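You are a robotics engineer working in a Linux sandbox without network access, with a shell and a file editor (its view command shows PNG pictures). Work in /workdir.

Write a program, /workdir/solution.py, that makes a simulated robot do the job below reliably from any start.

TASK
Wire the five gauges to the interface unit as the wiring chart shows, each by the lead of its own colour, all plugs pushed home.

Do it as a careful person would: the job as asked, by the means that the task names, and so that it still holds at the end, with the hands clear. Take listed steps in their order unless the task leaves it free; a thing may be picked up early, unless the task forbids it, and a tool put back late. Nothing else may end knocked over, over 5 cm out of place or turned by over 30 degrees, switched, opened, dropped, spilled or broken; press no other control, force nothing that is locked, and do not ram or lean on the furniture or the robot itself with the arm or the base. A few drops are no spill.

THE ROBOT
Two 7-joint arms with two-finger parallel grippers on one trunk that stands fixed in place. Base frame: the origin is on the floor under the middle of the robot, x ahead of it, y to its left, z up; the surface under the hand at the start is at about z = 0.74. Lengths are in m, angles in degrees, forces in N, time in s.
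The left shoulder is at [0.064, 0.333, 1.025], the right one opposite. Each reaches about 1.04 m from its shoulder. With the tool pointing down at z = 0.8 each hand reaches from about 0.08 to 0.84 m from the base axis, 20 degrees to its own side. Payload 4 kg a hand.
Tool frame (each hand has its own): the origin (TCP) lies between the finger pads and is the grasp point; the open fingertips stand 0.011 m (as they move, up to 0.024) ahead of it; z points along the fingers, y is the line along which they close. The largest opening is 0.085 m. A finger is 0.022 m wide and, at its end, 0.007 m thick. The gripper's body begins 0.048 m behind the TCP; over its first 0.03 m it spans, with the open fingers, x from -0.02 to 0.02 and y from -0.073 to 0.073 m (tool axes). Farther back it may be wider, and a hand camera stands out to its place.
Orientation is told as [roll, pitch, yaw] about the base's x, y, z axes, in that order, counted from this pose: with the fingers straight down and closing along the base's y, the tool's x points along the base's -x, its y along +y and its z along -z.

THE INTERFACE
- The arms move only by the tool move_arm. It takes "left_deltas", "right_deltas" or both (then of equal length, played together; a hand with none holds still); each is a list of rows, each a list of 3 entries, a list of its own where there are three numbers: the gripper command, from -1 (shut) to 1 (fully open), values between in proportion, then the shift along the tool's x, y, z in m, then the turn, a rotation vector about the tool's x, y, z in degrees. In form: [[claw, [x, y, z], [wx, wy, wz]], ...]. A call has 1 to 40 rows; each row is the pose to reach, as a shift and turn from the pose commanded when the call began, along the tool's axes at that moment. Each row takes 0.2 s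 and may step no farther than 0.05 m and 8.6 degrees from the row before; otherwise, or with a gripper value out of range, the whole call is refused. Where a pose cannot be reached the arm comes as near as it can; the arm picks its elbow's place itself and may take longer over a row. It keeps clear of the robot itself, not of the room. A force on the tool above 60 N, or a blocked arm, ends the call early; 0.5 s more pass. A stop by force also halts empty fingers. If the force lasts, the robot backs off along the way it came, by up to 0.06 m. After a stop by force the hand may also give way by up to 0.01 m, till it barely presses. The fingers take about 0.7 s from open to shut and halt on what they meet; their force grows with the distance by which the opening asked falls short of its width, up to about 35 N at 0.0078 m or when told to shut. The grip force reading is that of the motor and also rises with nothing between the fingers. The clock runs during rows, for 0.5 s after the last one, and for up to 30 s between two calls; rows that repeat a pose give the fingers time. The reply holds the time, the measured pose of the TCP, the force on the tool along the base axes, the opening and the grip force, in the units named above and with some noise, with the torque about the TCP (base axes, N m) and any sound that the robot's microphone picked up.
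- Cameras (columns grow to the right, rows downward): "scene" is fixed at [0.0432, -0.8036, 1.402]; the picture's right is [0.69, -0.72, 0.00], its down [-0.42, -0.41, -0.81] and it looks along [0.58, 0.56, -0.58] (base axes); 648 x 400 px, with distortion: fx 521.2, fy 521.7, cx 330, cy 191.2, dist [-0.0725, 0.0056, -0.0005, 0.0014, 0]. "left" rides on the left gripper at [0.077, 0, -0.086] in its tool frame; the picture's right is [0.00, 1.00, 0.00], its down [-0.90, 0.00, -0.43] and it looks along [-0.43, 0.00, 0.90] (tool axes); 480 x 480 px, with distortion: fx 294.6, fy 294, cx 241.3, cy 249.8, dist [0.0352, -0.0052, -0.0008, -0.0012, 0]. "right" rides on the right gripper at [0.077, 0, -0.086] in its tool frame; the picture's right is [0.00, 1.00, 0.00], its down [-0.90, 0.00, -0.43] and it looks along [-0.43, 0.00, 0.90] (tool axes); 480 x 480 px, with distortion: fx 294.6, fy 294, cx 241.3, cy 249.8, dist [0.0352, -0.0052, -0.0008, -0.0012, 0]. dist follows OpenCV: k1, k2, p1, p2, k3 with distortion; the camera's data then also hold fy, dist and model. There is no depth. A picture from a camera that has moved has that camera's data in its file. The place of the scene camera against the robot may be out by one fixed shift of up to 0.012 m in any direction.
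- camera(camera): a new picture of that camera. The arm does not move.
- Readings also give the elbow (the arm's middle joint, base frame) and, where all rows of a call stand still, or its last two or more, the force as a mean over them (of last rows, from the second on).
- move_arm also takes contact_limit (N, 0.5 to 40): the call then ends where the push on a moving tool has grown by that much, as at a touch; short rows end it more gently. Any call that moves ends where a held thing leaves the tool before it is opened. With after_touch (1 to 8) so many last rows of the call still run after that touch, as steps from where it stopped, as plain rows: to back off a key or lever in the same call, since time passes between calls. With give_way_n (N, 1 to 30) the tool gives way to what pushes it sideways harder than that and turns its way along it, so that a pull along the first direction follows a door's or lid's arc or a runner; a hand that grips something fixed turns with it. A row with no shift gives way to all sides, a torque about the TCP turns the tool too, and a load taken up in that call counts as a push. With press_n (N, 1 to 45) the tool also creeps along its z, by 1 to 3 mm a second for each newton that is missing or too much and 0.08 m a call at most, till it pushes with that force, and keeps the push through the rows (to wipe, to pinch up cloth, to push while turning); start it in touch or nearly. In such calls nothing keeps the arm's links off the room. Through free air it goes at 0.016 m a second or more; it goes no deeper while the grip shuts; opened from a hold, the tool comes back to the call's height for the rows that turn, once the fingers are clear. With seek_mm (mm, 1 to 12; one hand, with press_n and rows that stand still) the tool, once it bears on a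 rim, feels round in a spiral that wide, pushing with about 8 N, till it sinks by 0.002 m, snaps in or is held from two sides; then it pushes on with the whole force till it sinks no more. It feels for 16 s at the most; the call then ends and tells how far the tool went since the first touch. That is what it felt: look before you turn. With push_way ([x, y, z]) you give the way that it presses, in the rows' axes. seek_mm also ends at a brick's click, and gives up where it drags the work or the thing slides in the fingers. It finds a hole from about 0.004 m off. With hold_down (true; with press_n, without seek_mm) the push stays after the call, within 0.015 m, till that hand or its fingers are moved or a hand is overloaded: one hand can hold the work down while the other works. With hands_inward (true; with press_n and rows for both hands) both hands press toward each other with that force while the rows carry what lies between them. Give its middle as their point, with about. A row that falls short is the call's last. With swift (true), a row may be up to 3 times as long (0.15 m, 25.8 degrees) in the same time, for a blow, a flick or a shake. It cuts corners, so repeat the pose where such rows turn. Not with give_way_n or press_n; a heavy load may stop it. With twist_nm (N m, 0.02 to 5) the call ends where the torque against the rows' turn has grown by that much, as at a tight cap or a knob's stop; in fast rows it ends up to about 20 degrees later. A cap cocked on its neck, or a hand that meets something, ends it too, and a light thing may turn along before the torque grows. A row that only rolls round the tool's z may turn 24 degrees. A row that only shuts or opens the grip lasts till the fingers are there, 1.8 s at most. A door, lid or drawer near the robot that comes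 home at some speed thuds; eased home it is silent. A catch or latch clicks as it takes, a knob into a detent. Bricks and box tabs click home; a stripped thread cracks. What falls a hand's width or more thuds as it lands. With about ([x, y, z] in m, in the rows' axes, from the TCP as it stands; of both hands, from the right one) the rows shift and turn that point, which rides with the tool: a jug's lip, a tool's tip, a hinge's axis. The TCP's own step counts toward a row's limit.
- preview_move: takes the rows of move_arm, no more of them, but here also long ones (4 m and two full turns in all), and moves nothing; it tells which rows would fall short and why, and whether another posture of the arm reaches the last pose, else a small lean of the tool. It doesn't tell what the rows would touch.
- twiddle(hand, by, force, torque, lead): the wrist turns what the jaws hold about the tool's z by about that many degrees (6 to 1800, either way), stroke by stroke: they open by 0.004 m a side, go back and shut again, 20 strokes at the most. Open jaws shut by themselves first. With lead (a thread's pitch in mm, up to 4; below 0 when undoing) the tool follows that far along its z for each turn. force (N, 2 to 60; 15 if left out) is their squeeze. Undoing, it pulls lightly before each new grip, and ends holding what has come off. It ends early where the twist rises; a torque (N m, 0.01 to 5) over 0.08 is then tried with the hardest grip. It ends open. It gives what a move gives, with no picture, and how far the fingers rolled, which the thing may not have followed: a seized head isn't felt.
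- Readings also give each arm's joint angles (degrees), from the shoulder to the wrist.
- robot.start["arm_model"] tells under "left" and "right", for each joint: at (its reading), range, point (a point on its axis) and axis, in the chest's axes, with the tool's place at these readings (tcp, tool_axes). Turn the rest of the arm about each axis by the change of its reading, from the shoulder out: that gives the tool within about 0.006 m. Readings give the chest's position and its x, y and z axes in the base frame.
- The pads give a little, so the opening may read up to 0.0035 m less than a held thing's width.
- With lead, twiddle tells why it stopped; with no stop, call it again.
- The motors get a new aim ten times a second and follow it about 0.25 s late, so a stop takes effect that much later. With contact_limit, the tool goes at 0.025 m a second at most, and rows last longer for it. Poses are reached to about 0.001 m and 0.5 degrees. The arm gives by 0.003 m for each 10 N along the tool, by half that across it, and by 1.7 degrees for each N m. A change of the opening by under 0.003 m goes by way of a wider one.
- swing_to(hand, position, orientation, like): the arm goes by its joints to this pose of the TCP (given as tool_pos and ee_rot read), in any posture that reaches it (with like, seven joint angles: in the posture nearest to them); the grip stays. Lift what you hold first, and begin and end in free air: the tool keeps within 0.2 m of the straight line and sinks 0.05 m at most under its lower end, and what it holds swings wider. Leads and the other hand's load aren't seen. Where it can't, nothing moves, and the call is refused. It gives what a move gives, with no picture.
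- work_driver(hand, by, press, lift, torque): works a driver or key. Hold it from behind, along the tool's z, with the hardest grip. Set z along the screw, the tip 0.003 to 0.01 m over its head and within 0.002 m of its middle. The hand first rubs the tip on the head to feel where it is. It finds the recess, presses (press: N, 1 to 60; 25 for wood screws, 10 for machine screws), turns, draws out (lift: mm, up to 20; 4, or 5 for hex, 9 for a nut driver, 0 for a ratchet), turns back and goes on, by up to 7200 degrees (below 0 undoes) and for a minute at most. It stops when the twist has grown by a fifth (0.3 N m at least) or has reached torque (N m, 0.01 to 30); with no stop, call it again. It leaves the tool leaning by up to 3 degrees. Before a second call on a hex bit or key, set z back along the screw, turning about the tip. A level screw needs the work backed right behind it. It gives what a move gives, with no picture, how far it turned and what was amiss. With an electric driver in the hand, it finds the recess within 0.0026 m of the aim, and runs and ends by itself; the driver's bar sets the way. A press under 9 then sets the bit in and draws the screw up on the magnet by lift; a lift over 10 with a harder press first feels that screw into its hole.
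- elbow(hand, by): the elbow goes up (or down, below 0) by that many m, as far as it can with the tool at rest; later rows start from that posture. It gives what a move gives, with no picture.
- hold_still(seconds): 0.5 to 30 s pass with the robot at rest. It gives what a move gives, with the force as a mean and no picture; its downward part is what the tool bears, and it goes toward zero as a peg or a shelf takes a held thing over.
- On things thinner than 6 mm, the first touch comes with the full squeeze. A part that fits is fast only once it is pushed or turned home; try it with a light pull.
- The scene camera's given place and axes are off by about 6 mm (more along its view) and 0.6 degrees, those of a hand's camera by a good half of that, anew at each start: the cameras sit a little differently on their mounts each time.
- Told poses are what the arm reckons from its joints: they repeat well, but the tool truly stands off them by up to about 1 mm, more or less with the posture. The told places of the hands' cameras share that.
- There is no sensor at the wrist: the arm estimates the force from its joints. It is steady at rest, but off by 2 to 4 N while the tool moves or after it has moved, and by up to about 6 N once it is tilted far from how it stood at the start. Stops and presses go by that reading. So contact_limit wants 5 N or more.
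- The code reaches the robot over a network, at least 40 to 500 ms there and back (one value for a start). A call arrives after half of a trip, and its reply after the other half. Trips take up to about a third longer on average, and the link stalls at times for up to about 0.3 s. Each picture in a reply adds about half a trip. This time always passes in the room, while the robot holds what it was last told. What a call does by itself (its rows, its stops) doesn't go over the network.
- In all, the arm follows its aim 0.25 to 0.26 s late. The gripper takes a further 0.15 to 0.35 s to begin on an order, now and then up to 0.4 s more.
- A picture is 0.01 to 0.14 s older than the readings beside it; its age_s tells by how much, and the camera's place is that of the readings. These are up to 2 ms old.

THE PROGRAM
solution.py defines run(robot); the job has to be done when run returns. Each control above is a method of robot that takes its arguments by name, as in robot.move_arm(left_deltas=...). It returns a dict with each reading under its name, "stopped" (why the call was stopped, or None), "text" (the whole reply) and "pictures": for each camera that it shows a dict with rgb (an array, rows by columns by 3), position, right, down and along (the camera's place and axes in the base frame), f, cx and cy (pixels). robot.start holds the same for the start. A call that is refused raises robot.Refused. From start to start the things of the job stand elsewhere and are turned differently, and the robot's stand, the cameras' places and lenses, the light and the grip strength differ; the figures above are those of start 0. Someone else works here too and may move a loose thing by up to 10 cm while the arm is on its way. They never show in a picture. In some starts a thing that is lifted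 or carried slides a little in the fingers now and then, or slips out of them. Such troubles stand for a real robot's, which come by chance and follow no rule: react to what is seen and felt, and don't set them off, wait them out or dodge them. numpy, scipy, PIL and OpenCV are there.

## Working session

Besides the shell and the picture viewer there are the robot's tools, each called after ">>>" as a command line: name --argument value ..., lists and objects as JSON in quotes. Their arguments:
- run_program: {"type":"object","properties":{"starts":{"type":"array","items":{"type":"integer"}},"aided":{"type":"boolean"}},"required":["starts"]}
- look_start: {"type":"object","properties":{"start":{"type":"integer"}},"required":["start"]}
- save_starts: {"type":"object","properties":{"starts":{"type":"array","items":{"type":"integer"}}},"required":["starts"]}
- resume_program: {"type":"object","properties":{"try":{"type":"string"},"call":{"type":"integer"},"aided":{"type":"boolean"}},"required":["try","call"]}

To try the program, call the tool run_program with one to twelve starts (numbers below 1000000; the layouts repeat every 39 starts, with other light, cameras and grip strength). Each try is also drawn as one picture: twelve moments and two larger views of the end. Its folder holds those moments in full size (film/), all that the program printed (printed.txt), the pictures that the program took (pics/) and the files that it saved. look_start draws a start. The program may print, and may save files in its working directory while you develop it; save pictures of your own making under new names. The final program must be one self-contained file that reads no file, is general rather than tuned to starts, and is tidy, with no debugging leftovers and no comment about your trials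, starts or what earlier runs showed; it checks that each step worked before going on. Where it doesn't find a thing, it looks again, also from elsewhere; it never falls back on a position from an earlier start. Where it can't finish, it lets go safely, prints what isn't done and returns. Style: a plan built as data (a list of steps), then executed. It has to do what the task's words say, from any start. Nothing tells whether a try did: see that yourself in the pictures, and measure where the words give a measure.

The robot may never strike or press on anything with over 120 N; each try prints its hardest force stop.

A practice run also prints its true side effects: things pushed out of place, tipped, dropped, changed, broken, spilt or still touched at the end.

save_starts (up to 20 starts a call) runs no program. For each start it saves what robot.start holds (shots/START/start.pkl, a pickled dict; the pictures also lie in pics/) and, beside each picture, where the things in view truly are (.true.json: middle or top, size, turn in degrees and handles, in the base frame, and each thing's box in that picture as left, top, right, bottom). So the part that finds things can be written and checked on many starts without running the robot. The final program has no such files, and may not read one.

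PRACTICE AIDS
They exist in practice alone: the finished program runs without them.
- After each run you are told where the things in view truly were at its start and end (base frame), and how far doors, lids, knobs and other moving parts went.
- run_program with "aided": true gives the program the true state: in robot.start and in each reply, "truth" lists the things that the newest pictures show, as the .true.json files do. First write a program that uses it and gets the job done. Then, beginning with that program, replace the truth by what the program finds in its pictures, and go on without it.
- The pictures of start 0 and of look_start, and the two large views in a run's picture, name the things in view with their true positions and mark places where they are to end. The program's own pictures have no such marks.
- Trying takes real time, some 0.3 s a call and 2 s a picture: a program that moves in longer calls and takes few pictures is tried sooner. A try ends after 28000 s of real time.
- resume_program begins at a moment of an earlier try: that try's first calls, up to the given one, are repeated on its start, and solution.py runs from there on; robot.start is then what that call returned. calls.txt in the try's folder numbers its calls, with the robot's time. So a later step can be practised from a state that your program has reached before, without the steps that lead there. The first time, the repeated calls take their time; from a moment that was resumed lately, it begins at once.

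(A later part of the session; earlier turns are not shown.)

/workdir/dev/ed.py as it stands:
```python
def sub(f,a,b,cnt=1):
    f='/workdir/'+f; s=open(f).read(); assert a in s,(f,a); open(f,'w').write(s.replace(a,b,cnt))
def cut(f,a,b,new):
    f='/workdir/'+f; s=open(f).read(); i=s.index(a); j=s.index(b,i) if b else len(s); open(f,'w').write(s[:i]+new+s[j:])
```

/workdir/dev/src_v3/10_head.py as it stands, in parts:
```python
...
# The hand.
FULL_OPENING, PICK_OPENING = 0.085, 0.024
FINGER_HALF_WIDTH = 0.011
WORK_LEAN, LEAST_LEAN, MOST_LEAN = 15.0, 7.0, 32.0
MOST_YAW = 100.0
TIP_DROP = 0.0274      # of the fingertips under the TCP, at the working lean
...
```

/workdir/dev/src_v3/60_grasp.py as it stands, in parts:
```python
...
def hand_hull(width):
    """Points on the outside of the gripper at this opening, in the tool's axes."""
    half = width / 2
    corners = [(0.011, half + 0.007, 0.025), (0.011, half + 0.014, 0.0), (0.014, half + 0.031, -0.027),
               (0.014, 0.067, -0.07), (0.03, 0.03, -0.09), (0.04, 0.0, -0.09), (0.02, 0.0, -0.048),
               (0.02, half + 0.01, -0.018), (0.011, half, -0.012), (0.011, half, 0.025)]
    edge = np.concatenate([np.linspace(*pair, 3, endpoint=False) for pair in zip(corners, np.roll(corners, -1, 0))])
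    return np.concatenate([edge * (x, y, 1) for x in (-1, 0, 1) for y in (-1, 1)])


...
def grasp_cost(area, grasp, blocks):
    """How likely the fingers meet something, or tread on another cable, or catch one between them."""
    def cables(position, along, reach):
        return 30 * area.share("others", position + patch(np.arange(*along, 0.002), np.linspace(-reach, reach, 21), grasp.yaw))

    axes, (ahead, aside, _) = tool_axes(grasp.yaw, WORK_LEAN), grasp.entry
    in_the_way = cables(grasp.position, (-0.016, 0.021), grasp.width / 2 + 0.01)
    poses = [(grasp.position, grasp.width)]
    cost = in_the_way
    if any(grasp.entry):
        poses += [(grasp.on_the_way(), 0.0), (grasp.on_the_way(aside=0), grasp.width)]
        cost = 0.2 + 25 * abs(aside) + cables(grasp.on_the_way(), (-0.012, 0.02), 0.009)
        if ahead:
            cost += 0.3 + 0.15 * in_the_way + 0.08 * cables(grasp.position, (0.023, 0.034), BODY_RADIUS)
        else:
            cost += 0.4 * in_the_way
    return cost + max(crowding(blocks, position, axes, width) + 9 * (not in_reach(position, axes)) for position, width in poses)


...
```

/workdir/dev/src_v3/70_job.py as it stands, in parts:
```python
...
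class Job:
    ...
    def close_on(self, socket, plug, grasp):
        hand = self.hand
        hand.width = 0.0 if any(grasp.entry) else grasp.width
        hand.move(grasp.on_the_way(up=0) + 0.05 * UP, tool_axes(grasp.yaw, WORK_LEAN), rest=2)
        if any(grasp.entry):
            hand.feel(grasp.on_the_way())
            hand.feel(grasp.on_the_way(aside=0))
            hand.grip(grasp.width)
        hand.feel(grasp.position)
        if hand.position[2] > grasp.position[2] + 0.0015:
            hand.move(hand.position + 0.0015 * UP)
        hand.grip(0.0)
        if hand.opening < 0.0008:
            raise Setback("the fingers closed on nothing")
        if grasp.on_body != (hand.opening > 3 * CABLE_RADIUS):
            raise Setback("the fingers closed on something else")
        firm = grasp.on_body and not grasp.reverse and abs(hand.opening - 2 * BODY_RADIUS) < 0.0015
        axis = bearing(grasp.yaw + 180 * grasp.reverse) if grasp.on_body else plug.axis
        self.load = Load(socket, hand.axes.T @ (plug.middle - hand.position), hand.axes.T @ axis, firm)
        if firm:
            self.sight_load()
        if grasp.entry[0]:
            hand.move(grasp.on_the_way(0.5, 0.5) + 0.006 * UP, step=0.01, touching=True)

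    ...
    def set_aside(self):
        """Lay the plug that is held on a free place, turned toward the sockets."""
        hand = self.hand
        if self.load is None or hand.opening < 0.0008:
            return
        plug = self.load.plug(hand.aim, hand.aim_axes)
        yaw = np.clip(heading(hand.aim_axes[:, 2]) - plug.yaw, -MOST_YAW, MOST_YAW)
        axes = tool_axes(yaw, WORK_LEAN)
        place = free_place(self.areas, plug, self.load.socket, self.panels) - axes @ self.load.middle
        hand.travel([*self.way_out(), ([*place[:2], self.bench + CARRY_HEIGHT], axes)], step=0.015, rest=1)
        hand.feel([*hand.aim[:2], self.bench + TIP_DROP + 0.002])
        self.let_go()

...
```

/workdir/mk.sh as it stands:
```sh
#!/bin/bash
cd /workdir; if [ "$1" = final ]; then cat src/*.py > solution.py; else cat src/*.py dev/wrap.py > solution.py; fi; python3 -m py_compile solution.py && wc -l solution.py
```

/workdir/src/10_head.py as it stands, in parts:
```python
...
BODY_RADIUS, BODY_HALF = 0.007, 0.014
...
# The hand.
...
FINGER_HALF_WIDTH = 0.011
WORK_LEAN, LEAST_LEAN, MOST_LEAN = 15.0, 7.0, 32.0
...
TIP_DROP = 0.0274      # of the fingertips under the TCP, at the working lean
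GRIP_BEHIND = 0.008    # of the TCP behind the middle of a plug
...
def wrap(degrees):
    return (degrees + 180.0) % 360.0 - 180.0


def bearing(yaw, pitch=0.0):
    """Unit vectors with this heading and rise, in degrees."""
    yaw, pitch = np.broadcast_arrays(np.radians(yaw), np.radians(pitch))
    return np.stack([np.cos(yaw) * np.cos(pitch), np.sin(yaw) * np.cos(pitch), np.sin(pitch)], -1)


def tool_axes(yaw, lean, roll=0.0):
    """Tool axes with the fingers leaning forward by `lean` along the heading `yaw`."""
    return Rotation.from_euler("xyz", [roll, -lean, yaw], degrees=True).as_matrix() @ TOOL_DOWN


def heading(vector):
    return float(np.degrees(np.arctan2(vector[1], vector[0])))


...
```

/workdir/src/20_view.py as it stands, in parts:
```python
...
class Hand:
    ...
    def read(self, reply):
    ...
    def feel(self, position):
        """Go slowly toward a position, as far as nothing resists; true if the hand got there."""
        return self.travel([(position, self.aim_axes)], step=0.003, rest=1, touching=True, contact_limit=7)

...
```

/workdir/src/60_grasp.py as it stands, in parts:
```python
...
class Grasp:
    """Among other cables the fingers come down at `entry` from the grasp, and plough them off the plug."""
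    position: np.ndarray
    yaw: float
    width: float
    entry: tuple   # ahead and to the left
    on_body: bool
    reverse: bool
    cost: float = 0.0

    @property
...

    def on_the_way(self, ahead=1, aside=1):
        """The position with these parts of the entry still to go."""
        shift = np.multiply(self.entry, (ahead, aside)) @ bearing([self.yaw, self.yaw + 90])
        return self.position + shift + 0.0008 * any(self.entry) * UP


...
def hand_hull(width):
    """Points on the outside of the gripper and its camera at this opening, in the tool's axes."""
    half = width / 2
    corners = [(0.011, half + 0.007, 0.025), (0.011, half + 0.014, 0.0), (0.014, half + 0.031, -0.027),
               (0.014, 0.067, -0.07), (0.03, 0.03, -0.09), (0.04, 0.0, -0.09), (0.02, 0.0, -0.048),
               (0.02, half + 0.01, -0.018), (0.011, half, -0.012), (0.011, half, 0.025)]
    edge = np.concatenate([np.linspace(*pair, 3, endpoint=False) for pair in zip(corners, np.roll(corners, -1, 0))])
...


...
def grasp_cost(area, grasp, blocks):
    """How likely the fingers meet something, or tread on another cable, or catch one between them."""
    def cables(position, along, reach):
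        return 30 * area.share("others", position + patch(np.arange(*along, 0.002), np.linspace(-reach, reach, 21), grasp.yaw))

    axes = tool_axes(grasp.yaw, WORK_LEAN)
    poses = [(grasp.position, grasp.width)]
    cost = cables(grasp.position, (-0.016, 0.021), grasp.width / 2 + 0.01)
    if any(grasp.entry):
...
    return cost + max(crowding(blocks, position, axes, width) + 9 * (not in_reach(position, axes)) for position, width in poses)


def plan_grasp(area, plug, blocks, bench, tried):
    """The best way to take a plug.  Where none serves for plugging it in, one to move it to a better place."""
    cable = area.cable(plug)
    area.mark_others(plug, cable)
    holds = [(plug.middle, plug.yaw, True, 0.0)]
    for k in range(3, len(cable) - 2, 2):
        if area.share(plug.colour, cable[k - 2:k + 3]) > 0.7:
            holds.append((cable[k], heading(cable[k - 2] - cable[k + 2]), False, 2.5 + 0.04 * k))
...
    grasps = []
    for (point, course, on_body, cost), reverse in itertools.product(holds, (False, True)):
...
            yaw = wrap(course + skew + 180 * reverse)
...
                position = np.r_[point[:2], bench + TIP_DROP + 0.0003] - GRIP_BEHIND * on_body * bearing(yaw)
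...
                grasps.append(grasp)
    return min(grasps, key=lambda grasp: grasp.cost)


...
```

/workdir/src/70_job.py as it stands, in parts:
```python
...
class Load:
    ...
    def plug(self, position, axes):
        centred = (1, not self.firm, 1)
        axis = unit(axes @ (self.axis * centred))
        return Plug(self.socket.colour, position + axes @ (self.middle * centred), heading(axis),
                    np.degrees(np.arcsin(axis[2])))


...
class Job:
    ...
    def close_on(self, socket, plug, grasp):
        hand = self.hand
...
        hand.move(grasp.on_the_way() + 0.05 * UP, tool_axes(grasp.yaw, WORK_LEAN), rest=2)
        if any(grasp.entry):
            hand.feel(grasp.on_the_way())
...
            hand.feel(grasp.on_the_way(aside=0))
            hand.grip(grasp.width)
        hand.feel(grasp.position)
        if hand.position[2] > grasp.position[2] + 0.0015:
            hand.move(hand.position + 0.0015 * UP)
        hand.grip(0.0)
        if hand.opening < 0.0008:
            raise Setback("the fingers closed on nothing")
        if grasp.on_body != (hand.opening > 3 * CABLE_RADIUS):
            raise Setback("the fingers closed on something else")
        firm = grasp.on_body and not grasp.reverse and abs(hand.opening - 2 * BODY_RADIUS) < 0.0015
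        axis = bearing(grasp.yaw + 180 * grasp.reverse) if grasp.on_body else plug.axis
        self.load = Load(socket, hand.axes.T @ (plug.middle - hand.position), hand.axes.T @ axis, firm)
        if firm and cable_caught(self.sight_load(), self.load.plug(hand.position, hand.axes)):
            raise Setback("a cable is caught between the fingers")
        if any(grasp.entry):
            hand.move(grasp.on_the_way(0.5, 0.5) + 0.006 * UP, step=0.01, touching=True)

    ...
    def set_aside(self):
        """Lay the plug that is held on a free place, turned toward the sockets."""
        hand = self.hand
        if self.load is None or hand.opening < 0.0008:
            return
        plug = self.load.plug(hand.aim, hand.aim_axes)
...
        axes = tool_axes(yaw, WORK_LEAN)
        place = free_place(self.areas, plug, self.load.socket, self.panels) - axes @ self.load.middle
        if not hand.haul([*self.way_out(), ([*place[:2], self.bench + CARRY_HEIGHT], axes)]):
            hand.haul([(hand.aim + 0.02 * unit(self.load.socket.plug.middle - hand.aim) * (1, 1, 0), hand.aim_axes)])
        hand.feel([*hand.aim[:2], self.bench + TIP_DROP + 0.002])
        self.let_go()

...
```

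View /workdir/v/m.png

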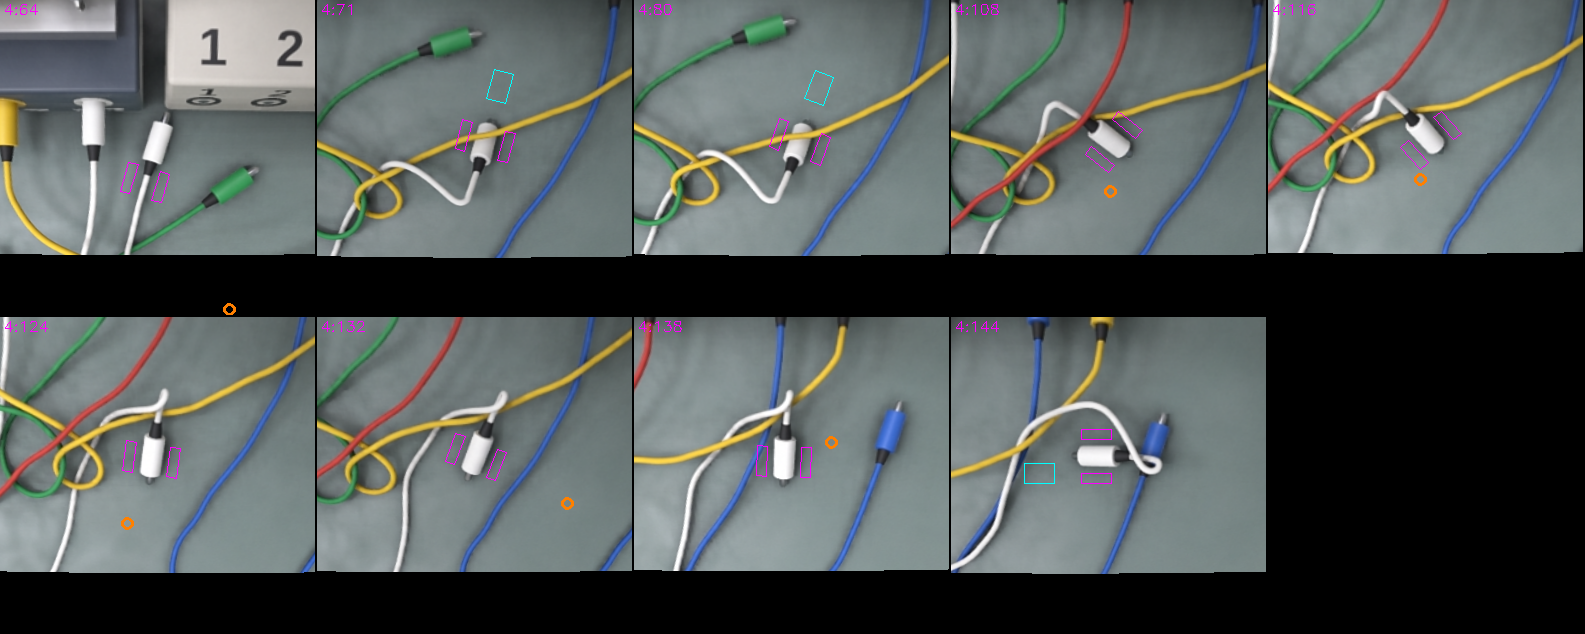

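```bash
cd /workdir && python3 - <<'E'
exec(open('dev/ed.py').read())
G='src/60_grasp.py'; J='src/70_job.py'
sub('src/10_head.py',"MOST_YAW = 100.0","LEAST_YAW, MOST_YAW = -100.0, 160.0")
sub('src/10_head.py',"FULL_OPENING, PICK_OPENING = 0.085, 0.024","FULL_OPENING, PICK_OPENING, TIGHT_OPENING = 0.085, 0.024, 0.018")
sub(G,"the fingers come down shut at `entry` from the grasp, and plough them off the plug.","the fingers come down at `entry` from the grasp, and plough them off the plug.")
sub(G,'''    def on_the_way(self''','''    @property
    def entry_width(self):
        return 0.0 if self.entry[0] > 0 else self.width

    def on_the_way(self''')
sub(G,'''    """Points on the outside of the gripper at this opening''','''    """Points on the outside of the gripper and its camera at this opening''')
sub(G,"    return np.concatenate([edge * (x, y, 1) for x in (-1, 0, 1) for y in (-1, 1)])",
"    camera = list(itertools.product((0.06, 0.11), (-0.025, 0.025), (-0.075, -0.12)))\n    return np.concatenate([camera, *(edge * (x, y, 1) for x in (-1, 0, 1) for y in (-1, 1))])")
cut(G,"        poses += [(grasp.on_the_way(), 0.0)","    return cost + max(",'''        poses += [(grasp.on_the_way(), grasp.entry_width), (grasp.on_the_way(aside=0), grasp.width)]
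        cost = (0.15 * cost + 0.08 * cables(grasp.position, (0.023, 0.034), BODY_RADIUS)
                + cables(grasp.on_the_way(), (-0.012, 0.02), grasp.entry_width / 2 + 0.009))
''')
cut(G,"    straight = [(skew","    return min(grasps",'''    # Ways of closing in: skew, opening, entry and cost.
    straight = [(skew, PICK_OPENING + 0.0004 * abs(skew), (0, 0), 0.05 * abs(skew)) for skew in (0, -15, 15, -30, 30)]
    straight += [(0, TIGHT_OPENING, (0, 0), 0.7)]
    ploughing = [(0, PICK_OPENING, (0.04, aside), 0.5 + 25 * abs(aside)) for aside in np.arange(-0.024, 0.025, 0.003)]
    ploughing += [(0, PICK_OPENING, (ahead, 0), 0.2 - 10 * ahead) for ahead in (-0.012, -0.02)]
    grasps = []
    for (point, course, on_body, cost), reverse in itertools.product(holds, (False, True)):
        for skew, width, entry, effort in straight + ploughing * (on_body and not reverse):
            yaw = wrap(course + skew + 180 * reverse)
            if LEAST_YAW <= yaw <= MOST_YAW:
                position = np.r_[point[:2], bench + TIP_DROP + 0.0003] - GRIP_BEHIND * on_body * bearing(yaw)
                grasp = Grasp(position, yaw, width - 0.008 * (not on_body), entry, on_body, reverse)
                repeats = sum(np.linalg.norm(grasp.on_the_way(aside=0) - other) < 0.011 for other in tried)
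                grasp.cost = cost + effort + grasp_cost(area, grasp, blocks) + 2.0 * reverse * on_body + 1.5 * repeats
                grasps.append(grasp)
''')
sub(J,"hand.width = 0.0 if any(grasp.entry) else grasp.width","hand.width = grasp.entry_width")
sub(J,'''            hand.feel(grasp.on_the_way())
            hand.feel(grasp.on_the_way(aside=0))''','''            hand.feel(grasp.on_the_way())
        if hand.width < grasp.width:
            hand.feel(grasp.on_the_way(aside=0))''')
sub(J,"yaw = np.clip(heading(hand.aim_axes[:, 2]) - plug.yaw, -MOST_YAW, MOST_YAW)","yaw = np.clip(wrap(heading(hand.aim_axes[:, 2]) - plug.yaw - 30) + 30, LEAST_YAW, MOST_YAW)")
E
./mk.sh && sed -i 's/box(g.on_the_way(),-0.007,0.007/box(g.on_the_way(),-0.007-g.entry_width\/2,0.007+g.entry_width\/2/' dev/top.py dev/v_grasp.py && sed -i 's/^print(dt); /print(dt,lab); /' dev/v_grasp.py && python3 dev/v_grasp.py 019_start4 64:w 71:w 108:w 124:w 017_start17 98:y 017_start4 114:y 32:g 015_start32 69:b
```

```text
1463 solution.py
0.05608844757080078 ['64:w [0. 0.] c2.6', '71:w [40. -0.] c1.1', '108:w [0. 0.] c3.6', '124:w [0. 0.] c2.0', '98:y [40.  9.] c1.8', '114:y [40. 12.] c2.1', '32:g [0. 0.] c1.7', '69:b [-12.   0.] c1.6']
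```

```bash
cd /workdir && python3 - <<'E'
exec(open('dev/ed.py').read())
sub('src/70_job.py',"        yaw = np.clip(wrap(heading(hand.aim_axes[:, 2]) - plug.yaw - 30) + 30, LEAST_YAW, MOST_YAW)\n        axes = tool_axes(yaw, WORK_LEAN)",
"        yaw = heading(hand.aim_axes[:, 2])\n        axes = tool_axes(np.clip(wrap(yaw - plug.yaw - 30) + 30, LEAST_YAW, min(MOST_YAW, yaw + 170)), WORK_LEAN)")
E
./mk.sh
```

```text
1463 solution.py
```

>>> run_program --starts '[13,11,16,17,18,19,20,21]' --aided true

```text
start 13: the program ran to its end; ended at 1163 s after 465 calls; force stops 0; side effects: none; picture: runs/020_start13/film.png
truly, at the start (base frame, m): yellow lead middle [0.472, -0.205, 0.743]; yellow plug middle [0.586, -0.122, 0.747], turned -65.0 degrees; yellow plug middle [0.608, -0.17, 0.747], turned -65.0 degrees; red lead middle [0.508, -0.294, 0.744]; red plug middle [0.62, -0.218, 0.747], turned -70.0 degrees; red plug middle [0.655, -0.269, 0.747], turned -71.0 degrees; white lead middle [0.47, -0.267, 0.746]; white plug middle [0.604, -0.317, 0.747], turned -119.0 degrees; white plug middle [0.576, -0.353, 0.747], turned -122.0 degrees; green lead middle [0.485, -0.422, 0.743]; green plug middle [0.626, -0.408, 0.747], turned -95.0 degrees; green plug middle [0.621, -0.46, 0.747], turned -95.0 degrees; blue lead middle [0.484, -0.532, 0.743]; blue plug middle [0.623, -0.511, 0.747], turned -92.0 degrees; blue plug middle [0.621, -0.563, 0.747], turned -92.0 degrees; white lamp module middle [0.679, 0.035, 0.75], turned 90.0 degrees
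truly, at the end (base frame, m): yellow lead middle [0.593, -0.419, 0.767]; yellow plug middle [0.699, -0.572, 0.774], turned -90.0 degrees; yellow plug middle [0.7, -0.277, 0.774], turned -90.0 degrees; red lead middle [0.599, -0.277, 0.758]; red plug middle [0.7, -0.112, 0.774], turned -89.0 degrees; red plug middle [0.7, -0.448, 0.774], turned -92.0 degrees; white lead middle [0.572, -0.38, 0.752]; white plug middle [0.7, -0.332, 0.774], turned -90.0 degrees; white plug middle [0.698, -0.489, 0.773], turned -92.0 degrees; green lead middle [0.609, -0.299, 0.762]; green plug middle [0.7, -0.408, 0.774], turned 91.0 degrees; green plug middle [0.7, -0.167, 0.774], turned 90.0 degrees; blue lead middle [0.585, -0.377, 0.757]; blue plug middle [0.7, -0.222, 0.773], turned -89.0 degrees; blue plug middle [0.7, -0.531, 0.774], turned -90.0 degrees; gauge frame middle [0.756, -0.222, 0.819], turned -90.0 degrees
t 1162.4 pics 147 filled 10 snaps 10 pops 0 setbacks 7

start 11: the program ran to its end; ended at 843 s after 381 calls; force stops 0; side effects: none; picture: runs/020_start11/film.png
truly, at the start (base frame, m): yellow lead middle [0.41, -0.14, 0.743]; yellow plug middle [0.546, -0.103, 0.747], turned -85.0 degrees; yellow plug middle [0.55, -0.155, 0.747], turned -85.0 degrees; red lead middle [0.343, -0.31, 0.744]; red plug middle [0.483, -0.295, 0.747], turned -94.0 degrees; red plug middle [0.479, -0.346, 0.747], turned -94.0 degrees; white lead middle [0.415, -0.342, 0.743]; white plug middle [0.553, -0.315, 0.747], turned -90.0 degrees; white plug middle [0.553, -0.367, 0.747], turned -90.0 degrees; green lead middle [0.427, -0.474, 0.743]; green plug middle [0.557, -0.419, 0.747], turned -77.0 degrees; green plug middle [0.568, -0.469, 0.747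], turned -77.0 degrees; blue lead middle [0.4, -0.596, 0.743]; blue plug middle [0.534, -0.552, 0.747], turned -82.0 degrees; blue plug middle [0.54, -0.603, 0.747], turned -82.0 degrees; white lamp module middle [0.579, 0.035, 0.75], turned 90.0 degrees
truly, at the end (base frame, m): yellow lead middle [0.477, -0.43, 0.757]; yellow plug middle [0.59, -0.285, 0.774], turned -90.0 degrees; yellow plug middle [0.601, -0.578, 0.774], turned -92.0 degrees; red lead middle [0.49, -0.299, 0.754]; red plug middle [0.589, -0.12, 0.774], turned -89.0 degrees; red plug middle [0.604, -0.456, 0.774], turned -91.0 degrees; white lead middle [0.477, -0.381, 0.752]; white plug middle [0.59, -0.34, 0.774], turned -90.0 degrees; white plug middle [0.603, -0.496, 0.774], turned -93.0 degrees; green lead middle [0.501, -0.311, 0.756]; green plug middle [0.604, -0.414, 0.774], turned -91.0 degrees; green plug middle [0.59, -0.175, 0.774], turned -89.0 degrees; blue lead middle [0.493, -0.386, 0.762]; blue plug middle [0.601, -0.537, 0.774], turned -93.0 degrees; blue plug middle [0.59, -0.23, 0.774], turned -89.0 degrees; gauge frame middle [0.646, -0.23, 0.819], turned -90.0 degrees
t 842.9 pics 108 filled 10 snaps 10 pops 0 setbacks 1

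start 16: the program ran to its end; ended at 1392 s after 571 calls; force stops 0; side effects: none; picture: runs/020_start16/film.png
truly, at the start (base frame, m): yellow lead middle [0.446, -0.049, 0.743]; yellow plug middle [0.587, -0.062, 0.747], turned -106.0 degrees; yellow plug middle [0.572, -0.112, 0.747], turned -106.0 degrees; red lead middle [0.379, -0.167, 0.743]; red plug middle [0.529, -0.181, 0.747], turned -101.0 degrees; red plug middle [0.495, -0.22, 0.747], turned -95.0 degrees; white lead middle [0.408, -0.252, 0.743]; white plug middle [0.538, -0.272, 0.747], turned -114.0 degrees; white plug middle [0.538, -0.326, 0.747], turned -109.0 degrees; green lead middle [0.437, -0.374, 0.743]; green plug middle [0.578, -0.369, 0.747], turned -98.0 degrees; green plug middle [0.57, -0.42, 0.747], turned -100.0 degrees; blue lead middle [0.485, -0.428, 0.743]; blue plug middle [0.612, -0.488, 0.747], turned -127.0 degrees; blue plug middle [0.583, -0.53, 0.747], turned -126.0 degrees; interface unit middle [0.698, -0.455, 0.776], turned -89.0 degrees
truly, at the end (base frame, m): yellow lead middle [0.582, -0.365, 0.769]; yellow plug middle [0.65, -0.227, 0.774], turned -89.0 degrees; yellow plug middle [0.643, -0.537, 0.774], turned -90.0 degrees; red lead middle [0.57, -0.239, 0.756]; red plug middle [0.642, -0.414, 0.774], turned -91.0 degrees; red plug middle [0.65, -0.062, 0.773], turned -89.0 degrees; white lead middle [0.542, -0.315, 0.754]; white plug middle [0.65, -0.282, 0.774], turned -90.0 degrees; white plug middle [0.643, -0.455, 0.774], turned -90.0 degrees; green lead middle [0.543, -0.276, 0.764]; green plug middle [0.641, -0.374, 0.774], turned 91.0 degrees; green plug middle [0.65, -0.117, 0.774], turned -90.0 degrees; blue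 lead middle [0.544, -0.325, 0.764]; blue plug middle [0.65, -0.172, 0.774], turned -89.0 degrees; blue plug middle [0.643, -0.496, 0.774], turned -90.0 degrees; gauge frame middle [0.706, -0.172, 0.819], turned -90.0 degrees
t 1391.7 pics 161 filled 10 snaps 10 pops 0 setbacks 10

start 17: the program ran to its end; ended at 770 s after 359 calls; force stops 0; side effects: none; picture: runs/020_start17/film.png
truly, at the start (base frame, m): yellow lead middle [0.502, -0.097, 0.743]; yellow plug middle [0.636, -0.14, 0.747], turned -118.0 degrees; yellow plug middle [0.612, -0.185, 0.747], turned -118.0 degrees; red lead middle [0.426, -0.337, 0.742]; red plug middle [0.563, -0.302, 0.747], turned -86.0 degrees; red plug middle [0.566, -0.353, 0.747], turned -86.0 degrees; white lead middle [0.42, -0.446, 0.742]; white plug middle [0.562, -0.399, 0.747], turned -76.0 degrees; white plug middle [0.55, -0.456, 0.747], turned -80.0 degrees; green lead middle [0.465, -0.537, 0.743]; green plug middle [0.596, -0.499, 0.747], turned -78.0 degrees; green plug middle [0.609, -0.55, 0.747], turned -89.0 degrees; blue lead middle [0.507, -0.622, 0.743]; blue plug middle [0.644, -0.593, 0.747], turned -88.0 degrees; blue plug middle [0.646, -0.645, 0.747], turned -88.0 degrees; white lamp module middle [0.679, -0.015, 0.75], turned 90.0 degrees
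truly, at the end (base frame, m): yellow lead middle [0.615, -0.479, 0.767]; yellow plug middle [0.7, -0.327, 0.774], turned -89.0 degrees; yellow plug middle [0.694, -0.635, 0.774], turned -86.0 degrees; red lead middle [0.59, -0.338, 0.756]; red plug middle [0.7, -0.162, 0.774], turned -90.0 degrees; red plug middle [0.687, -0.512, 0.774], turned -88.0 degrees; white lead middle [0.576, -0.428, 0.752]; white plug middle [0.7, -0.382, 0.774], turned -90.0 degrees; white plug middle [0.69, -0.552, 0.773], turned -89.0 degrees; green lead middle [0.599, -0.375, 0.761]; green plug middle [0.686, -0.471, 0.774], turned -87.0 degrees; green plug middle [0.7, -0.217, 0.774], turned -89.0 degrees; blue lead middle [0.604, -0.437, 0.765]; blue plug middle [0.693, -0.594, 0.774], turned -87.0 degrees; blue plug middle [0.7, -0.272, 0.774], turned -89.0 degrees; gauge frame middle [0.756, -0.272, 0.819], turned -90.0 degrees
t 770.0 pics 109 filled 10 snaps 10 pops 0 setbacks 2

start 18: the program ran to its end; ended at 709 s after 331 calls; force stops 0; side effects: none; picture: runs/020_start18/film.png
truly, at the start (base frame, m): yellow lead middle [0.453, -0.034, 0.743]; yellow plug middle [0.59, -0.065, 0.747], turned -113.0 degrees; yellow plug middle [0.57, -0.113, 0.747], turned -113.0 degrees; red lead middle [0.519, -0.163, 0.744]; red plug middle [0.657, -0.163, 0.747], turned -102.0 degrees; red plug middle [0.653, -0.213, 0.747], turned -102.0 degrees; white lead middle [0.504, -0.203, 0.743]; white plug middle [0.631, -0.266, 0.747], turned -125.0 degrees; white plug middle [0.597, -0.308, 0.747], turned -128.0 degrees; green lead middle [0.483, -0.372, 0.743]; green plug middle [0.624, -0.371, 0.747], turned -100.0 degrees; green plug middle [0.615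, -0.422, 0.747], turned -100.0 degrees; blue lead middle [0.501, -0.52, 0.743]; blue plug middle [0.64, -0.501, 0.747], turned -93.0 degrees; blue plug middle [0.638, -0.553, 0.747], turned -93.0 degrees
truly, at the end (base frame, m): yellow lead middle [0.618, -0.378, 0.769]; yellow plug middle [0.7, -0.227, 0.774], turned -90.0 degrees; yellow plug middle [0.7, -0.53, 0.775], turned -90.0 degrees; red lead middle [0.599, -0.244, 0.757]; red plug middle [0.7, -0.062, 0.774], turned -89.0 degrees; red plug middle [0.7, -0.407, 0.774], turned -90.0 degrees; white lead middle [0.566, -0.369, 0.753]; white plug middle [0.7, -0.282, 0.774], turned -90.0 degrees; white plug middle [0.699, -0.448, 0.774], turned -90.0 degrees; green lead middle [0.598, -0.258, 0.756]; green plug middle [0.699, -0.117, 0.773], turned -89.0 degrees; green plug middle [0.698, -0.366, 0.773], turned -89.0 degrees; blue lead middle [0.615, -0.332, 0.764]; blue plug middle [0.7, -0.489, 0.774], turned -91.0 degrees; blue plug middle [0.7, -0.172, 0.774], turned -89.0 degrees; gauge frame middle [0.756, -0.172, 0.819], turned -90.0 degrees
t 708.6 pics 101 filled 10 snaps 10 pops 0 setbacks 1

start 19: the program ran to its end; ended at 1123 s after 470 calls; force stops 0; side effects: none; picture: runs/020_start19/film.png
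truly, at the start (base frame, m): yellow lead middle [0.374, -0.231, 0.742]; yellow plug middle [0.509, -0.191, 0.747], turned -84.0 degrees; yellow plug middle [0.514, -0.242, 0.747], turned -84.0 degrees; red lead middle [0.407, -0.369, 0.743]; red plug middle [0.528, -0.297, 0.747], turned -70.0 degrees; red plug middle [0.545, -0.345, 0.747], turned -73.0 degrees; white lead middle [0.449, -0.393, 0.744]; white plug middle [0.591, -0.386, 0.747], turned -96.0 degrees; white plug middle [0.582, -0.437, 0.747], turned -96.0 degrees; green lead middle [0.474, -0.505, 0.743]; green plug middle [0.612, -0.473, 0.747], turned -87.0 degrees; green plug middle [0.614, -0.525, 0.747], turned -87.0 degrees; blue lead middle [0.467, -0.642, 0.743]; blue plug middle [0.596, -0.587, 0.747], turned -78.0 degrees; blue plug middle [0.608, -0.638, 0.747], turned -78.0 degrees; white lamp module middle [0.629, -0.015, 0.75], turned 90.0 degrees
truly, at the end (base frame, m): yellow lead middle [0.567, -0.454, 0.772]; yellow plug middle [0.636, -0.318, 0.773], turned -93.0 degrees; yellow plug middle [0.64, -0.63, 0.774], turned -92.0 degrees; red lead middle [0.543, -0.327, 0.753]; red plug middle [0.646, -0.154, 0.774], turned -91.0 degrees; red plug middle [0.644, -0.507, 0.774], turned -92.0 degrees; white lead middle [0.592, -0.435, 0.766]; white plug middle [0.635, -0.373, 0.774], turned 89.0 degrees; white plug middle [0.642, -0.548, 0.774], turned -92.0 degrees; green lead middle [0.541, -0.356, 0.763]; green plug middle [0.645, -0.466, 0.774], turned 88.0 degrees; green plug middle [0.643, -0.209, 0.774], turned -91.0 degrees; blue lead middle [0.553, -0.436, 0.761]; blue plug middle [0.642, -0.589, 0.773], turned -92.0 degrees; blue plug middle [0.638, -0.263, 0.774],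 turned -91.0 degrees; gauge frame middle [0.697, -0.266, 0.819], turned -93.0 degrees
t 1123.3 pics 133 filled 10 snaps 10 pops 0 setbacks 6

start 20: the program ran to its end; ended at 1014 s after 427 calls; force stops 0; side effects: none; picture: runs/020_start20/film.png
truly, at the start (base frame, m): yellow lead middle [0.536, 0.007, 0.743]; yellow plug middle [0.672, -0.029, 0.747], turned -115.0 degrees; yellow plug middle [0.65, -0.076, 0.747], turned -115.0 degrees; red lead middle [0.425, -0.279, 0.743]; red plug middle [0.562, -0.244, 0.747], turned -87.0 degrees; red plug middle [0.565, -0.295, 0.747], turned -85.0 degrees; white lead middle [0.51, -0.303, 0.743]; white plug middle [0.646, -0.268, 0.747], turned -86.0 degrees; white plug middle [0.65, -0.32, 0.747], turned -86.0 degrees; green lead middle [0.471, -0.415, 0.743]; green plug middle [0.611, -0.37, 0.747], turned -78.0 degrees; green plug middle [0.603, -0.415, 0.747], turned -81.0 degrees; blue lead middle [0.493, -0.553, 0.745]; blue plug middle [0.612, -0.493, 0.747], turned 121.0 degrees; blue plug middle [0.631, -0.555, 0.747], turned 86.0 degrees; interface unit middle [0.746, -0.444, 0.776], turned -93.0 degrees
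truly, at the end (base frame, m): yellow lead middle [0.61, -0.36, 0.763]; yellow plug middle [0.687, -0.523, 0.774], turned -93.0 degrees; yellow plug middle [0.7, -0.227, 0.774], turned -90.0 degrees; red lead middle [0.589, -0.239, 0.756]; red plug middle [0.7, -0.062, 0.774], turned -89.0 degrees; red plug middle [0.693, -0.4, 0.774], turned -93.0 degrees; white lead middle [0.562, -0.353, 0.752]; white plug middle [0.7, -0.282, 0.774], turned -90.0 degrees; white plug middle [0.691, -0.441, 0.774], turned -93.0 degrees; green lead middle [0.58, -0.245, 0.754]; green plug middle [0.7, -0.117, 0.774], turned -90.0 degrees; green plug middle [0.693, -0.359, 0.774], turned -95.0 degrees; blue lead middle [0.611, -0.323, 0.77]; blue plug middle [0.688, -0.482, 0.774], turned 87.0 degrees; blue plug middle [0.7, -0.172, 0.774], turned 90.0 degrees; gauge frame middle [0.756, -0.172, 0.819], turned -90.0 degrees
t 1013.5 pics 128 filled 10 snaps 10 pops 0 setbacks 5

start 21: the program ran to its end; ended at 668 s after 318 calls; force stops 0; side effects: none; picture: runs/020_start21/film.png
truly, at the start (base frame, m): yellow lead middle [0.426, -0.175, 0.742]; yellow plug middle [0.561, -0.135, 0.747], turned -84.0 degrees; yellow plug middle [0.566, -0.186, 0.747], turned -86.0 degrees; red lead middle [0.488, -0.191, 0.743]; red plug middle [0.628, -0.171, 0.747], turned -88.0 degrees; red plug middle [0.624, -0.223, 0.747], turned -95.0 degrees; white lead middle [0.436, -0.367, 0.743]; white plug middle [0.558, -0.297, 0.747], turned -71.0 degrees; white plug middle [0.574, -0.346, 0.747], turned -75.0 degrees; green lead middle [0.473, -0.397, 0.744]; green plug middle [0.635, -0.389, 0.747], turned -96.0 degrees; green plug middle [0.581, -0.441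, 0.747], turned -84.0 degrees; blue lead middle [0.567, -0.647, 0.743]; blue plug middle [0.673, -0.555, 0.747], turned -60.0 degrees; blue plug middle [0.699, -0.6, 0.747], turned -60.0 degrees; gauge frame middle [0.749, -0.172, 0.819], turned -90.0 degrees
truly, at the end (base frame, m): yellow lead middle [0.595, -0.353, 0.765]; yellow plug middle [0.7, -0.53, 0.774], turned -91.0 degrees; yellow plug middle [0.694, -0.228, 0.774], turned -89.0 degrees; red lead middle [0.599, -0.254, 0.759]; red plug middle [0.693, -0.063, 0.774], turned -89.0 degrees; red plug middle [0.7, -0.407, 0.774], turned -90.0 degrees; white lead middle [0.564, -0.363, 0.752]; white plug middle [0.694, -0.283, 0.774], turned -89.0 degrees; white plug middle [0.699, -0.448, 0.774], turned -90.0 degrees; green lead middle [0.6, -0.253, 0.757]; green plug middle [0.699, -0.366, 0.774], turned -91.0 degrees; green plug middle [0.693, -0.118, 0.774], turned -89.0 degrees; blue lead middle [0.598, -0.334, 0.765]; blue plug middle [0.7, -0.489, 0.774], turned -90.0 degrees; blue plug middle [0.692, -0.173, 0.774], turned -89.0 degrees; gauge frame middle [0.749, -0.172, 0.819], turned -90.0 degrees
t 667.5 pics 94 filled 10 snaps 10 pops 0 setbacks 0
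```

```bash
cd /workdir && python3 dev/story.py '020*'
```

```text
020_start11 | bI bG yI
  rG #122 p40 y-6 c2.9 CABLE !plug has to be laid down and taken aside | rG gG rI(2.4) wI(2.0)
  gI #257 p77 y-95 c0.6 ok BOX5 |
  press bG ok |
  press gI ok | wG yG(0.9)
020_start13 | rI
  wG #68 p24 y-5 c4.2 e[40, 15] !plug has to be laid down and taken aside | wG bG wI(2.9)
  gG #180 p58 y23 c5.7 CABLE stop(#184 close_on) !fingers closed on nothing |
  gG #204 p66 y79 c36.2 e[40, -12] !arm fell short | yG
  gG #257 p85 y79 c37.8 e[40, -12] !arm fell short |
  gI #271 p90 y-6 c3.9 CABLE !plug has to be laid down and taken aside | rG gG
  gI #344 p111 y-19 c4.3 CABLE !plug has to be laid down and taken aside |
  gI #367 p118 y-11 c1.8 e[-20, 0] !a cable is caught between fingers aside | gI bI yI
020_start16 | yG rG(1.4) wG rI(2.7) bG wI(4.9)
  yI #217 p64 y49 c2.6 CABLE !plug has to be laid down and taken aside |
  yI #242 p72 y73 c3.2 CABLE !plug has to be laid down and taken aside stop(#248 set_aside) |
  yI #268 p80 y78 c3.9 CABLE !plug has to be laid down and taken aside stop(#274 set_aside) |
  yI #288 p85 y-99 c4.1 CABLE REV !plug has to be laid down and taken aside stop(#294 set_aside) |
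  yI #308 p90 y81 c4.3 CABLE !plug has to be laid down and taken aside stop(#314 set_aside) |
  yI #334 p98 y68 c5.2 CABLE !plug has to be laid down and taken aside stop(#340 set_aside) |
  yI #360 p106 y64 c3.4 CABLE !plug has to be laid down and taken aside stop(#366 set_aside) |
  yI #380 p111 y28 c5.4 CABLE !plug has to be laid down and taken aside |
  press rG ok | yI gG(2.4)
  gI #477 p136 y132 c3.4 CABLE REV stop(#481 close_on) !plug has to be laid down and taken aside |
  gI #497 p141 y-56 c2.2 e[40, 21] !fingers closed on nothing | gI(2.4) bI
020_start17 | gI bI wI(1.0)
  gG #126 p40 y-17 c3.2 !plug has to be laid down and taken aside | rI(2.0)
  gG #180 p56 y118 c2.2 e[-20, 0] !plug has to be laid down and taken aside | gG wG bG yG yI rG
020_start18 | gI wI
  gG #94 p32 y-20 c1.8 !a cable is caught between fingers aside | gG(1.9) wG(1.4) rI rG(1.5) bI bG yG yI
020_start19 | rG yG(0.9) bI bG yI
  gG #180 p56 y3 c0.0 stop(#188 carry) !plug was lost or caught on way aside stop(#189 set_aside) | gG(2.3)
  press gG ok |
  wI #256 p75 y156 c3.8 CABLE REV !plug has to be laid down and taken aside |
  wI #277 p81 y-16 c4.6 CABLE !plug has to be laid down and taken aside |
  wI #296 p86 y-10 c0.0 stop(#304 carry) !plug was lost or caught on way aside stop(#305 set_aside) stop(#309 rise) | wI(2.7) gI rI(2.3)
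  wG #409 p117 y-28 c4.2 CABLE stop(#413 close_on) !fingers closed on nothing |
  wG #427 p122 y-51 c3.8 CABLE !plug has to be laid down and taken aside | wG(1.9)
020_start20 | wI gI(0.9) rI(0.8) wG yG
  gG #186 p57 y-26 c1.2 !a cable is caught between fingers aside stop(#194 set_aside) |
  gG #208 p64 y-34 c2.6 e[-20, 0] !a cable is caught between fingers aside stop(#217 set_aside) |
  gG #231 p71 y-31 c1.4 !a cable is caught between fingers aside stop(#240 set_aside) stop(#242 set_aside) |
  gG #254 p78 y-27 c2.1 e[-12, 0] !a cable is caught between fingers aside stop(#263 set_aside) |
  gG #277 p85 y-24 c2.7 CABLE !plug has to be laid down and taken aside | gG bI yI rG bG
020_start21 | wG wI gI rI yG(2.7) bI yI(0.6) gG(2.2) rG(0.7) bG
```

```bash
cd /workdir; python3 dev/top.py 5 020_start16 64 72 80 90 106 020_start20 57 64 71 85 020_start11 40 020_start13 24 58 66 90 111
```

```text
(no output)
```

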